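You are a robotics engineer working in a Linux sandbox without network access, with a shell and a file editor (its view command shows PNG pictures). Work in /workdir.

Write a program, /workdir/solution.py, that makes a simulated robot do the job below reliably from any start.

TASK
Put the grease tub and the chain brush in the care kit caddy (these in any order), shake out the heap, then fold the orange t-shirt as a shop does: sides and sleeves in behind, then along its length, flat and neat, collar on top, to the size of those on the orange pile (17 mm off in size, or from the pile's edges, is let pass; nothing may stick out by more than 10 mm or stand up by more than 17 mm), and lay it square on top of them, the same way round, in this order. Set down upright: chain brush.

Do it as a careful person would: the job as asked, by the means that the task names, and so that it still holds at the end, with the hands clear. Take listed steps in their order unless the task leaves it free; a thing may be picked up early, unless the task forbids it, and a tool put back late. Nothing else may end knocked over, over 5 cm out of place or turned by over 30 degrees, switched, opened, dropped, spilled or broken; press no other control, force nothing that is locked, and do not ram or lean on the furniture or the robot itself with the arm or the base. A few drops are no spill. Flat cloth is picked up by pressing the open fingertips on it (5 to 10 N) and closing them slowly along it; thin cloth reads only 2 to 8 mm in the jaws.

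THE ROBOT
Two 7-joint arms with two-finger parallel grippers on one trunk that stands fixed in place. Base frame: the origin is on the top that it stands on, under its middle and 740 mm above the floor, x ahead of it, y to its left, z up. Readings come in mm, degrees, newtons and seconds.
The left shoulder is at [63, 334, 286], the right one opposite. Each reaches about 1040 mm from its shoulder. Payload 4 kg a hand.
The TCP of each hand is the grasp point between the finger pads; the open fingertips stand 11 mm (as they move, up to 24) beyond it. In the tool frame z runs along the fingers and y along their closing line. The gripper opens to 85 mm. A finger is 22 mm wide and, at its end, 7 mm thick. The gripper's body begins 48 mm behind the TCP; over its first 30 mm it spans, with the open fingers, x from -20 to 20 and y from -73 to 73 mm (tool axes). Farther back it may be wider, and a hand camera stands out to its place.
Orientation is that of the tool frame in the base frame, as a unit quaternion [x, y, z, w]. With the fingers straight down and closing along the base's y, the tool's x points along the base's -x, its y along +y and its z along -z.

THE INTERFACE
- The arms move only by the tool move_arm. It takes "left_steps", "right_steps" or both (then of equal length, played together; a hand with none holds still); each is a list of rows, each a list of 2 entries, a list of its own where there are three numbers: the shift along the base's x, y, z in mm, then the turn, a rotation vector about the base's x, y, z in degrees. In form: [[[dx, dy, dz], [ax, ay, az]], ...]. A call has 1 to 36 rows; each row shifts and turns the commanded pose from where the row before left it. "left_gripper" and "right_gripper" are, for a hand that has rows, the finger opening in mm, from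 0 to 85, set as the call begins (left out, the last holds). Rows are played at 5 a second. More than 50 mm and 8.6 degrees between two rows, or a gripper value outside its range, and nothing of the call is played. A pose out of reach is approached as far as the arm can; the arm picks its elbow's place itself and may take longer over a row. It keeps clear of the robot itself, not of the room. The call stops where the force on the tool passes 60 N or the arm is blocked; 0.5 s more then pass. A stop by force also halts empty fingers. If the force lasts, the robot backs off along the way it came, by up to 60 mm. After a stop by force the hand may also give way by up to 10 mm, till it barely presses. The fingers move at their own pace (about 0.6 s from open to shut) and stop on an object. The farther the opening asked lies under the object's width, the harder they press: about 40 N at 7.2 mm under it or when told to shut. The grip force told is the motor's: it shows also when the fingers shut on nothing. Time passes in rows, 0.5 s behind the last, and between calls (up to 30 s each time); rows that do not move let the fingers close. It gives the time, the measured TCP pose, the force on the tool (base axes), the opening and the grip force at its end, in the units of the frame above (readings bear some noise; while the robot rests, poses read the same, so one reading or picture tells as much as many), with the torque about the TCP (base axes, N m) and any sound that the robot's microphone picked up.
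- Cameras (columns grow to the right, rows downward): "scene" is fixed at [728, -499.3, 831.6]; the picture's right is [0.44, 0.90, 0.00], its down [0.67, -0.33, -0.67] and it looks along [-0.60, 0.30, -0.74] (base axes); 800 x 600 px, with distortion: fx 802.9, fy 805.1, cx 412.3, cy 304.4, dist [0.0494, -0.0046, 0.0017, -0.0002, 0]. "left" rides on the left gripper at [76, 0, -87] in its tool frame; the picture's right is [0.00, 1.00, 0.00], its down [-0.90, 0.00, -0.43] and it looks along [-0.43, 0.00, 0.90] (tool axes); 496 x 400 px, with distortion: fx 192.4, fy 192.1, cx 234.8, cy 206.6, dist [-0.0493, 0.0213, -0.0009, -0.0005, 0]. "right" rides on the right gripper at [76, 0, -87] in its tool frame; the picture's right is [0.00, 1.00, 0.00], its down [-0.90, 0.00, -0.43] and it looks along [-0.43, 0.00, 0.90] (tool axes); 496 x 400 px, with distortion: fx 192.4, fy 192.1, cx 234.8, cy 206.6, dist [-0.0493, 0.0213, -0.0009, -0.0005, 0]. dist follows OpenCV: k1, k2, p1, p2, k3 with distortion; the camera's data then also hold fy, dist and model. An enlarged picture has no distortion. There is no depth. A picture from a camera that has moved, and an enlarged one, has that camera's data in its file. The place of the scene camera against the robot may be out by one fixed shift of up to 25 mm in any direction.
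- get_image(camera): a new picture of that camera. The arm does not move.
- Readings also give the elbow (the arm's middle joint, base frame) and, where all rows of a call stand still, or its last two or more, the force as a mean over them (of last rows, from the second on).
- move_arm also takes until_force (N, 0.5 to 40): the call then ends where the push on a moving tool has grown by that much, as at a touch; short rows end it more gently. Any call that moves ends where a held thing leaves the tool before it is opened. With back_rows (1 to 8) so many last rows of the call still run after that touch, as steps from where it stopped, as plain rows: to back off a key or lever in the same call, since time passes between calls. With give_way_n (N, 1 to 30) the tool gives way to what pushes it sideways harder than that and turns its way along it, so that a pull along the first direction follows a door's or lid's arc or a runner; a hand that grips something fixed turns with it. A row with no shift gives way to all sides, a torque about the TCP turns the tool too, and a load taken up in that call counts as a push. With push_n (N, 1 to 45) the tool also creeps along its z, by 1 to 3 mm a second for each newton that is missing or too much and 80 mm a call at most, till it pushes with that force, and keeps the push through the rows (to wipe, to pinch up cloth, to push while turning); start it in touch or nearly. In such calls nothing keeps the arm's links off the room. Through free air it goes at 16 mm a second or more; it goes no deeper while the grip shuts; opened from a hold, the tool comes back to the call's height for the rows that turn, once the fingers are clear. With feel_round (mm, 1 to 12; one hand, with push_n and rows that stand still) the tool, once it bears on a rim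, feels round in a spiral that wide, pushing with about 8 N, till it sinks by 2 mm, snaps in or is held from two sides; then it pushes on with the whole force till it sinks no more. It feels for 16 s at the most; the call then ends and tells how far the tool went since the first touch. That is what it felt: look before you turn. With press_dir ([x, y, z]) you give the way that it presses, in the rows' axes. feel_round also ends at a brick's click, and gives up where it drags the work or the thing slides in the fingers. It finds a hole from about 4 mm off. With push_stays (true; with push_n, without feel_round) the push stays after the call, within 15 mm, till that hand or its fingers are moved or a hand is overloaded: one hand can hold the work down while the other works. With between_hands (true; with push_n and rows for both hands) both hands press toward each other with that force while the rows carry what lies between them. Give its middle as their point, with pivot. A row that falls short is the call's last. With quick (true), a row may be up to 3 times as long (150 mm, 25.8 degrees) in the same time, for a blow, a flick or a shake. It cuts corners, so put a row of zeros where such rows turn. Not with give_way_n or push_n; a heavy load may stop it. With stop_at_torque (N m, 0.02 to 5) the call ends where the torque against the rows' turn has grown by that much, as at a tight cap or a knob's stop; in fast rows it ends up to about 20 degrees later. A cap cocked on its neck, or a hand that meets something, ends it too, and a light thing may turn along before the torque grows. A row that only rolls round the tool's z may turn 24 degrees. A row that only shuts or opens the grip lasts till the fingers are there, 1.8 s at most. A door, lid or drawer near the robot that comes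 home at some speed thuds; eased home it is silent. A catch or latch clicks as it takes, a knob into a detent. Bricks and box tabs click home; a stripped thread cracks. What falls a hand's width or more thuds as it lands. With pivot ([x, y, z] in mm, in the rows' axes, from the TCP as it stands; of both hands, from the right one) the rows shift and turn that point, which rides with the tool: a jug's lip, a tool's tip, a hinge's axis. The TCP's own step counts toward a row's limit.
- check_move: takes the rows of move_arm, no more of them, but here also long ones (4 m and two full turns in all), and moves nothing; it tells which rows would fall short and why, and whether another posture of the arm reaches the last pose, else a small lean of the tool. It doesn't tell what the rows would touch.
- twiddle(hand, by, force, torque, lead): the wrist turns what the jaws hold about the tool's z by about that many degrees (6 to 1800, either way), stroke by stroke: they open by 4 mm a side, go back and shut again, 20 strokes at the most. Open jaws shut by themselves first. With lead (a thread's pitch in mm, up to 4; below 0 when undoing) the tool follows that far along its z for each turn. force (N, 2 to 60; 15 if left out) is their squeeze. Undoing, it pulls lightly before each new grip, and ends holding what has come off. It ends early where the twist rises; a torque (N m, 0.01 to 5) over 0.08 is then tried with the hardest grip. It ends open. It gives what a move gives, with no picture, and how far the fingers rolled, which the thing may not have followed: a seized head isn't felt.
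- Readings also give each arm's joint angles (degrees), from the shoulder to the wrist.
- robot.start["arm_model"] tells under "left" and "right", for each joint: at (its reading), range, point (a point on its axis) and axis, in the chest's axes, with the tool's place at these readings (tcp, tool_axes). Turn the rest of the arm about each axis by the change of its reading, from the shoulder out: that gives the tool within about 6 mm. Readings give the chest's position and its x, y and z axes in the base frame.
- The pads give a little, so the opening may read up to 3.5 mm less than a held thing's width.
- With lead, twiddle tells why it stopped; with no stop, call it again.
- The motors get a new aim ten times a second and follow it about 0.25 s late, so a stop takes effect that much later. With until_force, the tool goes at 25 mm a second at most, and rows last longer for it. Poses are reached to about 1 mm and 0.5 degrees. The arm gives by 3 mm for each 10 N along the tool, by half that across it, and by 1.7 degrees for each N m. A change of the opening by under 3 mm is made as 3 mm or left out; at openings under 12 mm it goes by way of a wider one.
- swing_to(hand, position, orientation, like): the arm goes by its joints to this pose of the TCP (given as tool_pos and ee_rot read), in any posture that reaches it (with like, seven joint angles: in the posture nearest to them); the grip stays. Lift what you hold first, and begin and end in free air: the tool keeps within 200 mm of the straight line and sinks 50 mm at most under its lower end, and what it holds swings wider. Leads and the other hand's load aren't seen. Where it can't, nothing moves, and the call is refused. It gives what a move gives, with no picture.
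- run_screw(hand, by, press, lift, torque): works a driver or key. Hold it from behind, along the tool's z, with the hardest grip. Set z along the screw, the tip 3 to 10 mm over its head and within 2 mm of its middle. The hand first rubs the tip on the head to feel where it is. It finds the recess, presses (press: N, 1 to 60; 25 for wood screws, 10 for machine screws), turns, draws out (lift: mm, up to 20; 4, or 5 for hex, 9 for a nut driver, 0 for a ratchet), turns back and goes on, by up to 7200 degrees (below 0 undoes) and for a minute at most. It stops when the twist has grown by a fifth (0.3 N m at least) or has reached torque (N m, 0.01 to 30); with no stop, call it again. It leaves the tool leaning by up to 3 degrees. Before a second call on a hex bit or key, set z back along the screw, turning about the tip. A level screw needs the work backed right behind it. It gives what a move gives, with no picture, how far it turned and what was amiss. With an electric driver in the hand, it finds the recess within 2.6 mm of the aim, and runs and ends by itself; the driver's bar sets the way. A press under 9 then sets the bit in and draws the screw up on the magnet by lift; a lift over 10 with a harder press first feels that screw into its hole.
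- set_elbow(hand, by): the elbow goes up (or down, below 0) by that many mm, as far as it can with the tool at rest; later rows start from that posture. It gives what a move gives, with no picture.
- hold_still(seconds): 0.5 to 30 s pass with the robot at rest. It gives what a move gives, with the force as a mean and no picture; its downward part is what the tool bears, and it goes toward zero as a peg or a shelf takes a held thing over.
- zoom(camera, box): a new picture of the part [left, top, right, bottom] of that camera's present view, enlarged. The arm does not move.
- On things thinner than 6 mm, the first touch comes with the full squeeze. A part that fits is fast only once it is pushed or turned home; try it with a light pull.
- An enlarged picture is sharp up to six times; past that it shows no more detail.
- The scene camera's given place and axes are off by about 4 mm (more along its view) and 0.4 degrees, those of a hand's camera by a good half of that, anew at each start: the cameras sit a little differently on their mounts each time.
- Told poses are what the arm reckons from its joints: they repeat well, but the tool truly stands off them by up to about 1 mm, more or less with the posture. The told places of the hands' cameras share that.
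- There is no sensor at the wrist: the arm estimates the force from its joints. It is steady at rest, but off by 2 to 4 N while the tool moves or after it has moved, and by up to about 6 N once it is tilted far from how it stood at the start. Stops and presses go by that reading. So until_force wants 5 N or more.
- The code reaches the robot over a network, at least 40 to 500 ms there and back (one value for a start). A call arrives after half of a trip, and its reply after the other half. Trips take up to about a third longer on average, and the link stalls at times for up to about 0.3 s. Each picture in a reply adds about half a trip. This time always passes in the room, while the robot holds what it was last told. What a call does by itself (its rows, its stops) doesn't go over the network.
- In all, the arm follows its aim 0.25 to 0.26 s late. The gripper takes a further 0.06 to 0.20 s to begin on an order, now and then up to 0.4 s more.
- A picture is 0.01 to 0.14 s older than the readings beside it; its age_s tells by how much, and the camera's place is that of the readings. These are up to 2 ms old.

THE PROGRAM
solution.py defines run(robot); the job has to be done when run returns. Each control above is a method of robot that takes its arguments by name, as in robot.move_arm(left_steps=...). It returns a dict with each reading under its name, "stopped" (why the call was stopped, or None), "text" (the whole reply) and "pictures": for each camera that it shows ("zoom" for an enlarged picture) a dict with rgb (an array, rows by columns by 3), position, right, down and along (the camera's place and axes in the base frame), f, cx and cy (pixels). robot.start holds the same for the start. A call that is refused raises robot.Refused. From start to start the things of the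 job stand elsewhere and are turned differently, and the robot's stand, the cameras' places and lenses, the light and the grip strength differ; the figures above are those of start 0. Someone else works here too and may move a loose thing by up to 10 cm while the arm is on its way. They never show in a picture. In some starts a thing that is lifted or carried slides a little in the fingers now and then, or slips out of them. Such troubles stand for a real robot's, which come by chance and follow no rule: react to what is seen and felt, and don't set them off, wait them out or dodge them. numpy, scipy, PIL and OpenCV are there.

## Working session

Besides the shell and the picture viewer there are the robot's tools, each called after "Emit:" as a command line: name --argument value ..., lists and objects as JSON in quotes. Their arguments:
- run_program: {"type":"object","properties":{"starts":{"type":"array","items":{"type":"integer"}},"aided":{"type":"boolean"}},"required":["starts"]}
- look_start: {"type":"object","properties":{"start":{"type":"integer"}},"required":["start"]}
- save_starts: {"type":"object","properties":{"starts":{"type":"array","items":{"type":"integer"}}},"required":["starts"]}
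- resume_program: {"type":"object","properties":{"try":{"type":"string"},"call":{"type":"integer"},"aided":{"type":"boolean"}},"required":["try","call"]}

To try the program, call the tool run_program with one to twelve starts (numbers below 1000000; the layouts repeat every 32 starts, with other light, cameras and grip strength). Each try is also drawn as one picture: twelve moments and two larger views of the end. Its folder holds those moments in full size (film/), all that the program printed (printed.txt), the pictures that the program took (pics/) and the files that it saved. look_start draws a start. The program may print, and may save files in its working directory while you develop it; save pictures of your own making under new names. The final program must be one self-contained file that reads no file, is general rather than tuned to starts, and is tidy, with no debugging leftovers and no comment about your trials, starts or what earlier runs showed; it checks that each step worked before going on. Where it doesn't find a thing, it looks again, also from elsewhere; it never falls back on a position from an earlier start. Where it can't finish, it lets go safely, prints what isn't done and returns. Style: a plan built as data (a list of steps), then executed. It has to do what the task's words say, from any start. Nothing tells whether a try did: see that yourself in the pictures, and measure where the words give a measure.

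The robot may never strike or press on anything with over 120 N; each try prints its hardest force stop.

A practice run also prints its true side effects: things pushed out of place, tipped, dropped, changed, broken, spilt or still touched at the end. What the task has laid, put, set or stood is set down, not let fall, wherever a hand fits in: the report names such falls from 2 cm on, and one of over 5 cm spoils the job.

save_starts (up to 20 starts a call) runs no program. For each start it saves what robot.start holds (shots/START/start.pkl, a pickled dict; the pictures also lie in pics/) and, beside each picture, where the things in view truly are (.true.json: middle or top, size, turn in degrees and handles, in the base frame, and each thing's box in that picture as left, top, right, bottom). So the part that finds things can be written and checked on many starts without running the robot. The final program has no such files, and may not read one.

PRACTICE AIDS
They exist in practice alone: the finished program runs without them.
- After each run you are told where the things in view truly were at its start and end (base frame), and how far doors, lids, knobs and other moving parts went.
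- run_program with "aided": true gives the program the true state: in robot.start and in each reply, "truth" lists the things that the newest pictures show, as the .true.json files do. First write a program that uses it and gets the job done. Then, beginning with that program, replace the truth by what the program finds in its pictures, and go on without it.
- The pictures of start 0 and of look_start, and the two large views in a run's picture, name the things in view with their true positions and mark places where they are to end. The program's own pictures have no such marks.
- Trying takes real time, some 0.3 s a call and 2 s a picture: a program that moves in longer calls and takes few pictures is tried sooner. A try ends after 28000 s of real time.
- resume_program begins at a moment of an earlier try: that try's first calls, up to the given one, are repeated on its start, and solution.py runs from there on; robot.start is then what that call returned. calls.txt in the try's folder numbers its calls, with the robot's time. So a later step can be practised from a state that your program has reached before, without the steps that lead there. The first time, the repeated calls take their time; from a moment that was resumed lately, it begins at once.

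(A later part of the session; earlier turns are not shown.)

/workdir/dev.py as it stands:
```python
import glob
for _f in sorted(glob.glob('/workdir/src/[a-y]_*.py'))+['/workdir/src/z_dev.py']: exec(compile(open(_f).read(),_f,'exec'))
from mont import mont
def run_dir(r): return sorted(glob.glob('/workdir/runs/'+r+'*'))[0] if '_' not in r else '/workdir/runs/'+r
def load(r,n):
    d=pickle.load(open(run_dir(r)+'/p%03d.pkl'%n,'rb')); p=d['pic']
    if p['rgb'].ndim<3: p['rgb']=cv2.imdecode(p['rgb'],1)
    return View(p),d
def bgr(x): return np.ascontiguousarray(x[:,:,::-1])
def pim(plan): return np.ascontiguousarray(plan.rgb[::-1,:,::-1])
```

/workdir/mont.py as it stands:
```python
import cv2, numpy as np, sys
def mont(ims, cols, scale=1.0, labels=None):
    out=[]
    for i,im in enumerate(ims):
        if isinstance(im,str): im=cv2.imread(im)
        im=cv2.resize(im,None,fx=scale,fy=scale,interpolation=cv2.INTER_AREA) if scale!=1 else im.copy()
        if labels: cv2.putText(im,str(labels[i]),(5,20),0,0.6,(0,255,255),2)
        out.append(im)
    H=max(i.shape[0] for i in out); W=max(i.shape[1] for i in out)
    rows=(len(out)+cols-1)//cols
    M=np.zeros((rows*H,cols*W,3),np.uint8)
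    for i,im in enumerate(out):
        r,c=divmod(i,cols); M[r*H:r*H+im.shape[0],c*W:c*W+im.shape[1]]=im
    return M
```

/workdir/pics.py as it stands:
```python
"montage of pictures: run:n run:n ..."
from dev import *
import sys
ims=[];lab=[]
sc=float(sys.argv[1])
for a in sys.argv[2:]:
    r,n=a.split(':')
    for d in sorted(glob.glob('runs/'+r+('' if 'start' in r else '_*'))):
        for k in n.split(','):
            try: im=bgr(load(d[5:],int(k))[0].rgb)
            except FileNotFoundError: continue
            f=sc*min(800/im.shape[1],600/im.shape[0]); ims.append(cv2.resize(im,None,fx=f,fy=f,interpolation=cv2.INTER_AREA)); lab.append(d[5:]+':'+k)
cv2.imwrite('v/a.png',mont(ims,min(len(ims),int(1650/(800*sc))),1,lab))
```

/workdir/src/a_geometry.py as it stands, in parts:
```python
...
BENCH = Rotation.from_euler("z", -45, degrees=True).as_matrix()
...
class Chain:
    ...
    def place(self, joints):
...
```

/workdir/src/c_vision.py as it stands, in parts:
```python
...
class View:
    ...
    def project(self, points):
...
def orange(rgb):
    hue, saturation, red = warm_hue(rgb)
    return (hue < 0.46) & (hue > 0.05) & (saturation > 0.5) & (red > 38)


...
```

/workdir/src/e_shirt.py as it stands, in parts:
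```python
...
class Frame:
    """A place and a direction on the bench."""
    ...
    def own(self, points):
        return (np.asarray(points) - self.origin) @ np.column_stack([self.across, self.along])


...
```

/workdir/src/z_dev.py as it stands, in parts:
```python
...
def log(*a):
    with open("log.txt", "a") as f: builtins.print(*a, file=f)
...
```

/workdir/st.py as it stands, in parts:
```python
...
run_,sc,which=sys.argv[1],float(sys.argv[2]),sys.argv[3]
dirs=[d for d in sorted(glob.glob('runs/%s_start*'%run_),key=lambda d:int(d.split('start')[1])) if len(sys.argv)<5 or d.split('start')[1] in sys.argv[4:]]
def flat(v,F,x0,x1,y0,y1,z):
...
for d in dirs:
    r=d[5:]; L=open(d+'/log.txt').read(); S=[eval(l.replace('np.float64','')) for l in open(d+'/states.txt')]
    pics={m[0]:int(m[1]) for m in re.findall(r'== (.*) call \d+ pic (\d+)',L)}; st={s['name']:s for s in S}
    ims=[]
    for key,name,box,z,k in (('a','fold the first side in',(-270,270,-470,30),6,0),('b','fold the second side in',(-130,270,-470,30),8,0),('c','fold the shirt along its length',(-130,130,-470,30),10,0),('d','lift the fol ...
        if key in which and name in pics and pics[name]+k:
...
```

View /workdir/v/a.png

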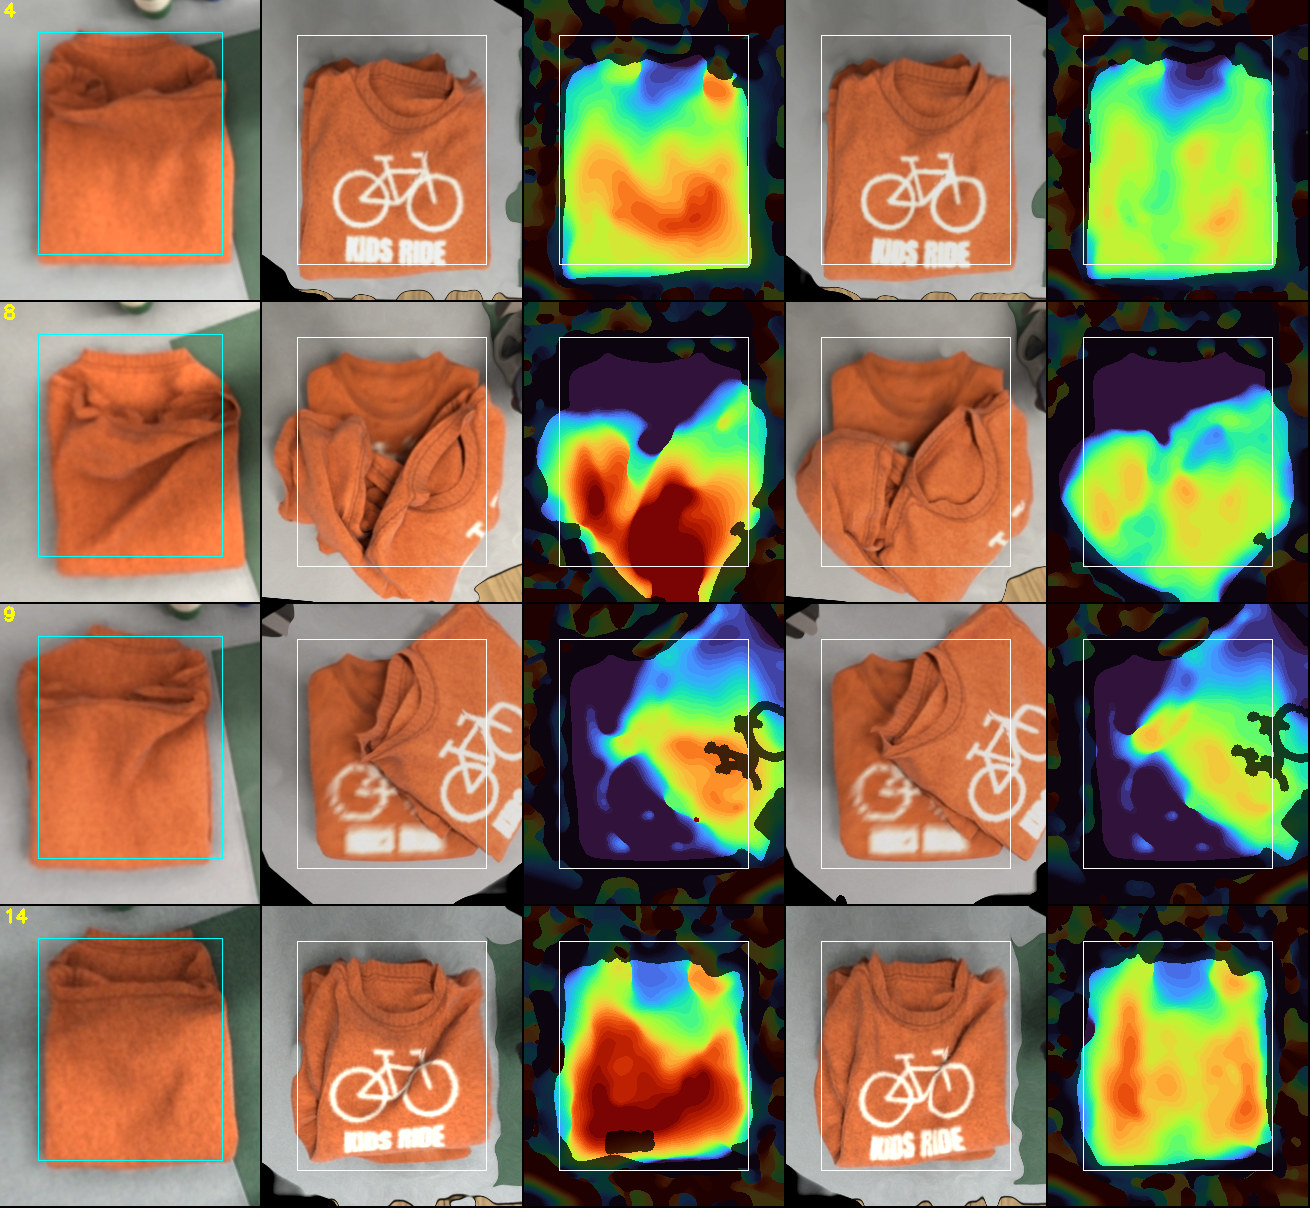

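```bash
cd /workdir && for s in 9 3; do echo "-- $s"; sed -n '/== lay the shirt on/,/== pat/p' runs/053_start$s/log.txt | grep -av " pic " | sed 's/ r *[0-9]* t[0-9.]*//; s/\] [0-9.]* \[.*//' | cut -c1-130 | grep -a " r \|right\|>" | head -17; done; python3 pics.py 0.42 053_start9:28 053_start3:28 053_start0:30 053_start8:28 053_start16:28 053_start18:28 053_start2:28 053_start1:28 053_start20:28; grep -a "pic .* scene zoom" runs/053_start{0,1,2,3,8,9,16,18,20}/log.txt | cut -c1-50 | awk '{print $1,$3}' | tr '\n' ' '
```

```text
-- 9
#120 r  4 [133, 263, 244, 241, -21, -12] e1.9 F [0, 0, 1] gap 6.3  sw-57 q 14 51 -74 74 25 85 114 
#121 elbow right by -21 sw -57 -> -64 want -64 [ 14.  55. -81.  74.  30.  87. 111.
#122 r  4 [93, 223, 247, 224, -21, -12] e1.6 F [-1, 0, 1] gap 6.3  sw-56 q 15 48 -77 82 24 79 90 
#123 elbow left by -1 sw -3 -> -6 want 5 [ 52.  -8. -28. 120.  -4.  67. 103.
#124 elbow right by -25 sw -56 -> -67 want -64 [ 14.  55. -88.  82.  33.  84.  83.
#125 r  2 [72, 202, 249, 215, -17, -5] e1.9 F [-1, -2, 1] gap 6.3  sw-58 q 14 46 -86 90 32 74 70 
#126 elbow left by 2 sw -11 -> -6 want 5 [ 72. -11. -18. 122.  -4.  68. 102.
#127 elbow right by -18 sw -58 -> -65 want -64 [ 14.  51. -92.  91.  38.  78.  66.
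#128 r  2 [42, 180, 253, 211, -17, -4] e1.8 F [0, -1, 3] gap 6.3  sw-61 q 17 47 -90 92 35 74 58 
#129 elbow left by 1 sw -10 -> -7 want 5 [ 81. -13. -17. 123.  -4.  70.  98.
#130 r  2 [12, 159, 257, 208, -17, -5] e1.6 F [1, 0, 1] gap 6.3  sw-58 q 21 45 -89 93 34 72 51 
#131 elbow left by 1 sw -11 -> -6 want 5 [ 97. -14. -13. 123.  -3.  71.  89.
#132 elbow right by -18 sw -59 -> -65 want -64 [ 21.  49. -94.  94.  39.  76.  47.
#133 r  2 [-18, 136, 261, 204, -17, -5] e1.7 F [2, -1, 0] gap 6.3  sw-62 q 25 46 -93 94 38 73 39 
#134 elbow left by 0 sw -9 -> -8 want 5 [102. -14. -17. 122.  -4.  72.  84.
#135 r  2 [-48, 115, 265, 200, -17, -4] e1.0 F [-1, 0, 1] gap 5.9  sw-58 q 30 44 -90 94 36 71 32 
#136 elbow left by 1 sw -9 -> -5 want 5 [118. -12. -13. 120.  -3.  72.  76.
-- 3
#125 r  8 [72, 203, 250, 215, -13, -13] e0.9 F [1, -1, -1] gap 3.2  sw-11 q 46 27 -21 81 -7 79 105 
#126 elbow left by -1 sw -5 -> -9 want 5 [ 63. -11. -24. 122.  -5.  69. 104.
#127 r  2 [42, 181, 254, 211, -16, -9] e1.3 F [0, 0, -1] gap 3.2  sw-10 q 47 22 -22 88 -10 72 100 
#128 elbow left by 2 sw -13 -> -8 want 5 [ 78. -13. -20. 122.  -4.  70.  98.
#129 r  2 [12, 159, 258, 208, -16, -9] e1.2 F [0, 0, 0] gap 3.2  sw-10 q 52 21 -23 89 -10 71 92 
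#130 elbow left by 1 sw -12 -> -9 want 5 [ 86. -14. -21. 122.  -5.  71.  92.
#131 r  2 [-19, 137, 262, 204, -16, -9] e0.7 F [-1, -1, 1] gap 3.2  sw-10 q 56 20 -23 90 -10 69 84 
#132 elbow left by 1 sw -11 -> -10 want 5 [ 95. -14. -22. 121.  -5.  72.  86.
#133 r  2 [-48, 115, 265, 200, -17, -5] e1.0 F [0, -1, 0] gap 3.2  sw-8 q 60 16 -24 95 -11 63 76 
#134 elbow left by 1 sw -11 -> -9 want 5 [104. -12. -24. 119.  -5.  72.  79.
#135 r  2 [-89, 102, 266, 197, -18, -5] e0.9 F [0, 0, 0] gap 3.2  sw-8 q 67 18 -22 92 -10 61 67 
#136 elbow left by 1 sw -10 -> -7 want 5 [117. -10. -23. 118.  -4.  72.  70.
#137 r  2 [-130, 88, 265, 194, -18, -5] e0.9 F [2, 0, 1] gap 3.2  sw-9 q 73 20 -22 89 -8 61 58 
#138 r  6 [-252, 47, 265, 186, -18, -4] e0.3 F [1, -2, 1] gap 3.2  sw-12 q 90 29 -20 75 -2 62 33 
#139 r  2 [-238, 2, 268, 181, -17, -5] e1.5 F [1, -1, 0] gap 3.2  sw-10 q 93 24 -20 82 -3 59 26 
#140 elbow left by 3 sw 10 -> 1 want 5 [166.   6.  -5. 103.   1.  71.  52.
#141 elbow right by -28 sw -11 -> -34 want -32 [ 74.  34. -57.  82.  22.  62.   7.
runs/053_start0/log.txt:#155 31 runs/053_start1/log.txt:#146 28 runs/053_start2/log.txt:#142 28 runs/053_start3/log.txt:#146 28 runs/053_start8/log.txt:#138 28 runs/053_start9/log.txt:#147 28 runs/053_start16/log.txt:#143 28 runs/053_start18/log.txt:#143 28 runs/053_start20/log.txt:#137 28 
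```

```bash
cd /workdir && for s in 9 3; do echo "-- $s"; sed -n '/== lay the shirt on/,/== pat/p' runs/053_start$s/log.txt | grep -av " pic " | sed 's/ r *[0-9]* t[0-9.]*//; s/\] [0-9.]* \[.*//; s/ gap.* sw/ sw/' | cut -c1-110 | sed -n '/^#14[0-9]\|^#15[0-3]/p' | head -18; done; python3 pics.py 0.42 053_start9:28 053_start3:28 053_start0:31 053_start8:28 053_start16:28 053_start18:28 053_start2:28 053_start1:28
```

```text
-- 9
#140 l  2 [-267, 56, 265, -169, 0, 0] e1.0 F [0, -1, 0] sw-6 q 127 -9 -21 117 -3 70 66 
#140 r  2 [-118, 83, 265, 191, -17, -4] e1.2 F [2, -1, 2] sw-58 q 43 45 -88 91 40 71 13 
#141 l  4 [-340, 48, 264, -178, 0, 0] e1.1 F [1, 0, -4] sw-2 q 132 -3 -32 112 -1 69 58 
#141 r  4 [-189, 51, 265, 182, -18, -5] e1.0 F [0, -1, 1] sw-54 q 57 44 -81 84 39 69 0 
#142 l  2 [-377, 44, 265, -183, 0, 0] e0.6 F [1, 0, -2] sw0 q 136 1 -37 109 0 69 53 
#142 r  2 [-224, 36, 265, 177, -17, -4] e0.8 F [1, -1, 2] sw-52 q 64 44 -76 80 39 69 -5 
#143 elbow right by -34 sw -53 -> -66 want -64 [ 63.  52. -88.  81.  50.  76. -13.
#144 l 10 [-424, -88, 262, -196, 0, 0] e0.8 F [-1, 0, 0] sw14 q 143 21 -33 87 12 74 61 
#144 r 10 [-275, -129, 261, 164, -17, -17] e1.0 F [1, 0, 2] sw-64 q 77 52 -86 81 43 70 -37 
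#145 l 19 [-378, 79, 73, -196, 0, 0] e1.7 F [-1, -4, 2] sw11 q 154 20 -29 134 21 28 39 
#145 r 19 [-229, 39, 72, 165, -17, -4] e0.6 F [0, -2, 3] sw-58 q 65 61 -71 96 63 52 -33 
#148 l  2 [-377, 80, 75, -195, 0, 0] e0.6 F [0, -1, -2] sw11 q 154 20 -30 134 20 29 39 
#148 r  2 [-229, 39, 77, 165, -17, -5] e0.6 F [-1, -2, 1] sw-58 q 65 61 -71 96 62 52 -33 
#149 l  9 [-365, 123, 131, -195, 0, 0] e1.1 F [-1, 0, -3] sw4 q 146 6 -39 135 6 39 50 
#149 r  9 [-217, 83, 133, 165, -18, -4] e0.9 F [0, -1, 0] sw-61 q 60 59 -76 89 56 60 -22 
#150 l  6 [-401, 85, 240, -195, 0, 0] e0.7 F [1, 0, -3] sw0 q 141 0 -40 114 0 64 57 
#150 r  6 [-205, 31, 239, 165, -4, 0] e1.1 F [-1, 0, 1] sw-56 q 74 48 -76 74 48 85 -25 
#151 r  8 [12, 121, 270, 158, 0, 0] e0.8 F [-1, -1, 2] sw-54 q 36 40 -88 90 40 88 -13 
-- 3
#140 elbow left by 3 sw 10 -> 1 want 5 [166.   6.  -5. 103.   1.  71.  52.
#141 elbow right by -28 sw -11 -> -34 want -32 [ 74.  34. -57.  82.  22.  62.   7.
#142 l  6 [-387, -103, 261, -179, 0, 0] e2.6 F [0, 2, 0] sw5 q 153 18 -12 89 4 73 57 
#142 r  6 [-237, -99, 263, 181, -17, -17] e1.1 F [0, 0, -2] sw-36 q 74 35 -61 86 13 59 4 
#143 elbow right by -29 sw -37 -> -52 want -48 [ 70.  44. -77.  86.  29.  64.  -8.
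#144 l 19 [-390, 72, 72, -179, 1, 0] e1.7 F [1, 1, 0] sw9 q 161 21 -22 131 16 29 26 
#144 r 19 [-240, 76, 72, 181, -18, -5] e0.9 F [0, -2, -1] sw-47 q 68 56 -59 89 48 46 -1 
#147 l  2 [-391, 71, 75, -179, 0, 0] e1.7 F [-1, -1, -2] sw9 q 161 20 -22 131 16 30 26 
#147 r  2 [-240, 75, 76, 181, -17, -5] e1.2 F [0, 0, -1] sw-47 q 68 56 -59 89 48 47 -1 
#148 l  9 [-392, 118, 75, -179, 1, 0] e54.9 F [0, -1, 1] sw9 q 165 18 -26 136 17 28 17 TIGHT {'other arm': (7,
#148 r  9 [-241, 109, 75, 181, -17, -5] e56.2 F [1, -2, 0] sw3 q 100 43 5 86 -27 42 59 TIGHT {'other arm': (7,
```

View /workdir/v/a.png

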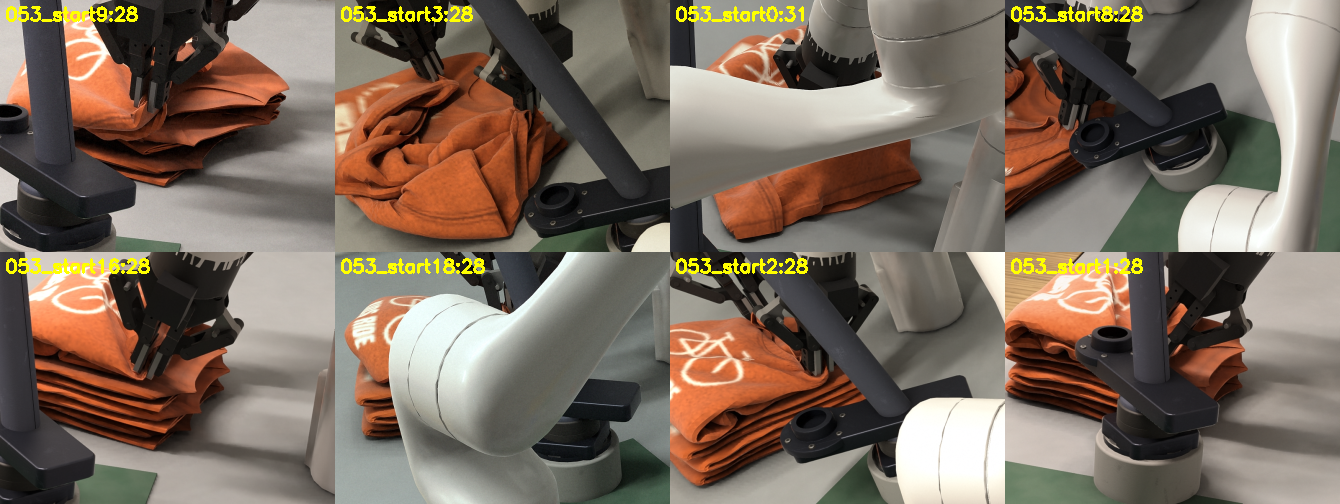

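```bash
cd /workdir && python3 - <<'E'
from dev import *
for r in ('053_start9','053_start3'):
  for n in (24,28,30,36):
    try: T=load(r,n)[1]['truth']
    except: continue
    print(r,n,[((BENCH.T@t['centre']).round().tolist(),t['yaw'],t['tilt']) for t in T if t['name'].startswith('folded')])
E
sed -n '/== fold the shirt along/,$p' runs/053_start13/log.txt | grep -av " pic " | sed 's/ r *[0-9]* t[0-9.]*//; s/ sw.*//' | tail -9 | cut -c1-120; python3 st.py 053 1.7 acd
```

```text
053_start9 24 [([-317.0, 3.0, 52.0], -61.0, 0), ([-308.0, 11.0, 31.0], -60.0, 0), ([-317.0, 6.0, 10.0], -63.0, 0)]
053_start9 28 [([-385.0, 43.0, 52.0], -106.0, 0), ([-356.0, 32.0, 20.0], -86.0, 0), ([-313.0, 3.0, 10.0], -59.0, 0)]
053_start9 30 [([-385.0, 43.0, 52.0], -106.0, 0), ([-356.0, 32.0, 20.0], -86.0, 0), ([-313.0, 3.0, 10.0], -59.0, 0)]
053_start9 36 [([-385.0, 43.0, 52.0], -106.0, 0), ([-356.0, 32.0, 20.0], -86.0, 0), ([-313.0, 3.0, 10.0], -59.0, 0)]
053_start3 24 [([-315.0, 13.0, 52.0], -45.0, 0), ([-314.0, 25.0, 31.0], -44.0, 0), ([-317.0, 16.0, 10.0], -46.0, 0)]
053_start3 28 [([-377.0, 30.0, 52.0], -78.0, 0), ([-359.0, 35.0, 31.0], -69.0, 0), ([-317.0, 16.0, 10.0], -43.0, 0)]
#94 r 31 [-89, 198, 101, 252, 0, 0] e1.9 F [1, 0, 0] gap 30.4 
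#95 l  5 [-40, 318, 3, 72, -17, -5] e2.5 F [2, -2, 7] gap 38.1 
#95 r  5 [-91, 198, 5, 252, 0, 4] e4.4 F [0, 1, 9] gap 36.8 
#96 l  2 [-42, 318, 4, 72, -17, -5] e3.2 F [1, -1, 10] gap 1.8 
#96 r  2 [-92, 199, 5, 252, 0, 4] e5.4 F [2, 0, 10] gap 2.1 
variant hem -45
#97 l 24 [323, 191, 17, 72, -13, -13] e1.0 F [-1, -2, 2] gap 1.0 
#97 r 24 [283, 67, 18, 252, 0, 0] e0.9 F [0, 1, 1] gap 2.1 
TROUBLE the cloth has slipped from the fingers
```

View /workdir/v/a.png

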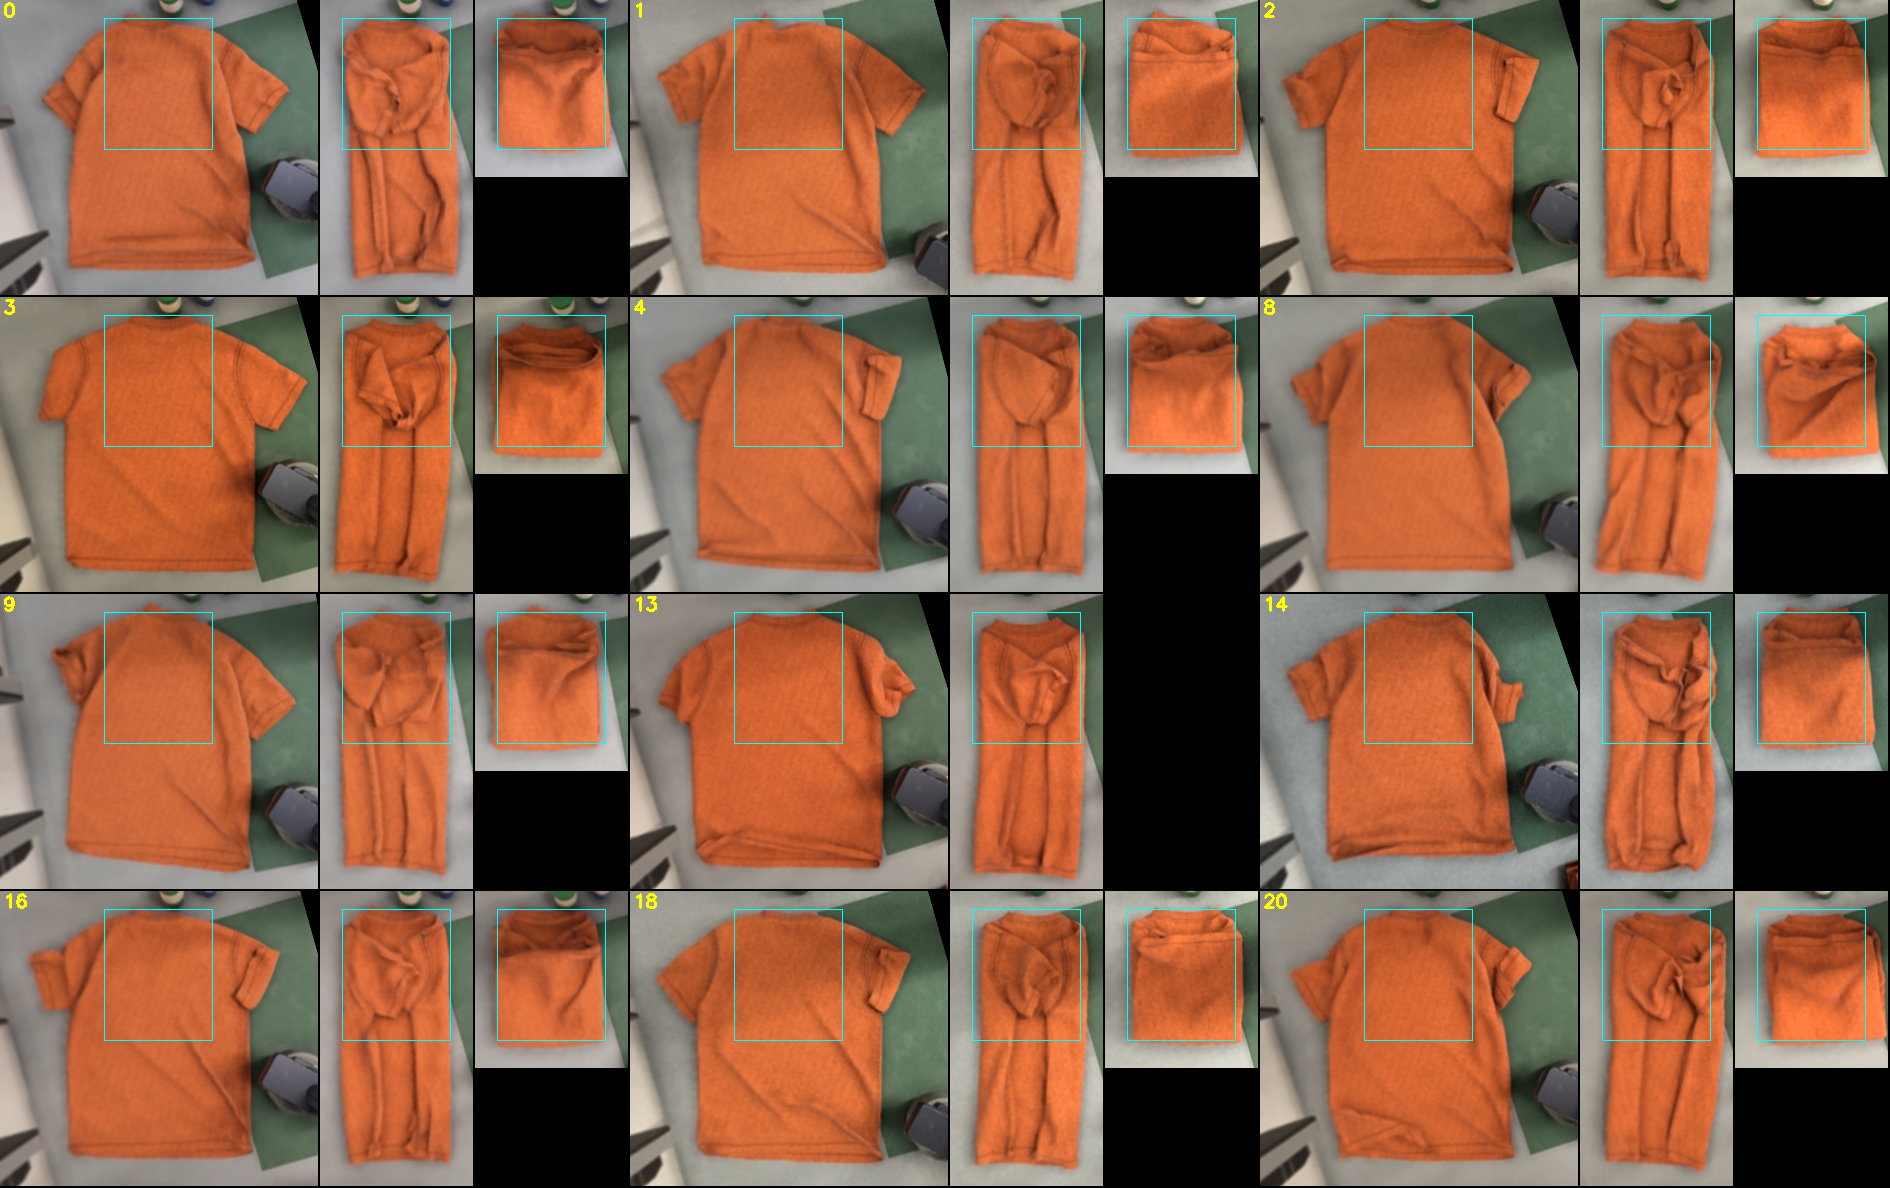

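```bash
cd /workdir && cat > pin.py <<'E'
from dev import *
import sys,re
ims=[]
for d in sorted(glob.glob('runs/%s_start*'%sys.argv[1]),key=lambda d:int(d.split('start')[1])):
    r=d[5:]; L=open(d+'/log.txt').read()
    if 'shoulders [' not in L: continue
    S={s['name']:s for s in [eval(l.replace('np.float64','')) for l in open(d+'/states.txt')]}
    n=int(re.findall(r'== lift the folded shirt call \d+ pic (\d+)',L)[0])+2; F=Frame(*S['lift the folded shirt']['shirt']); v,D=load(r,n)
    part=L[L.index('shoulders ['):]; part=part[:part.index('==')] if '==' in part else part
    rows=re.findall(r'#\d+ ([lr]) .*?t[\d.]+ (\[.*?\]) e.*? gap ([\d.]+)',part); sc=0.55
    X,Y=np.meshgrid(np.arange(125,-125,-sc),np.arange(10,-125,-sc)); px=v.project(np.dstack([F.place(X,Y),16+0*X])).astype(np.float32); im=bgr(cv2.remap(v.rgb,px[...,0],px[...,1],cv2.INTER_CUBIC))
    im=np.clip(im*(200/np.median(im[...,2][orange(im[:,:,::-1])])),0,255).astype(np.uint8); P=lambda x,y:(int((125-x)/sc),int((10-y)/sc)); txt=''
    for h in 'lr':
        low=[(eval(q),float(g)) for k,q,g in rows if k==h and eval(q)[2]<16]; q,g=low[0]; x,y=F.own(q[:2])
        for s in (1,-1): cv2.rectangle(im,P(x-11,y+s*g/2),P(x+11,y+s*(g/2+7)),(255,255,0),1)
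        x,y=F.own(low[-1][0][:2]); cv2.line(im,P(x-11,y),P(x+11,y),(0,255,0),1); txt=' %.1f>%s'%(low[-1][1],[g for k,q,g in rows if k==h][-1])+txt
    cv2.putText(im,r.split('start')[1]+txt,(3,236),0,0.6,(0,255,255),2); ims.append(im)
cv2.imwrite('v/a.png',mont(ims,4,1,['']*len(ims)))
E
python3 pin.py 053; for s in 0 1 2 3 4 8 9 13 14 16 18 20; do sed -n '/== fold the shirt along/,/== find the pile/p' runs/053_start$s/log.txt | grep -a "^#.* [lr] " | awk -v s=$s '{for(i=1;i<NF;i++) if($i=="gap" && $(i+1)<10) a=a" "$(i+1)} END{printf "%s:%s | ",s,a}'; done
```

```text
0: 2.5 2.5 2.5 2.5 | 1: 1.6 2.1 1.6 1.6 | 2: 1.5 1.9 1.5 1.5 | 3: 0.9 2.0 2.3 2.3 1.7 | 4: 3.2 2.5 3.2 2.1 | 8: 1.5 1.9 1.5 1.9 | 9: 1.7 2.3 1.7 2.3 | 13: 1.8 2.1 1.0 2.1 | 14: 1.6 2.9 1.9 2.9 | 16: 1.2 2.1 1.2 2.1 | 18: 2.3 2.3 2.3 2.3 | 20: 2.3 2.9 2.9 2.9 | 
```

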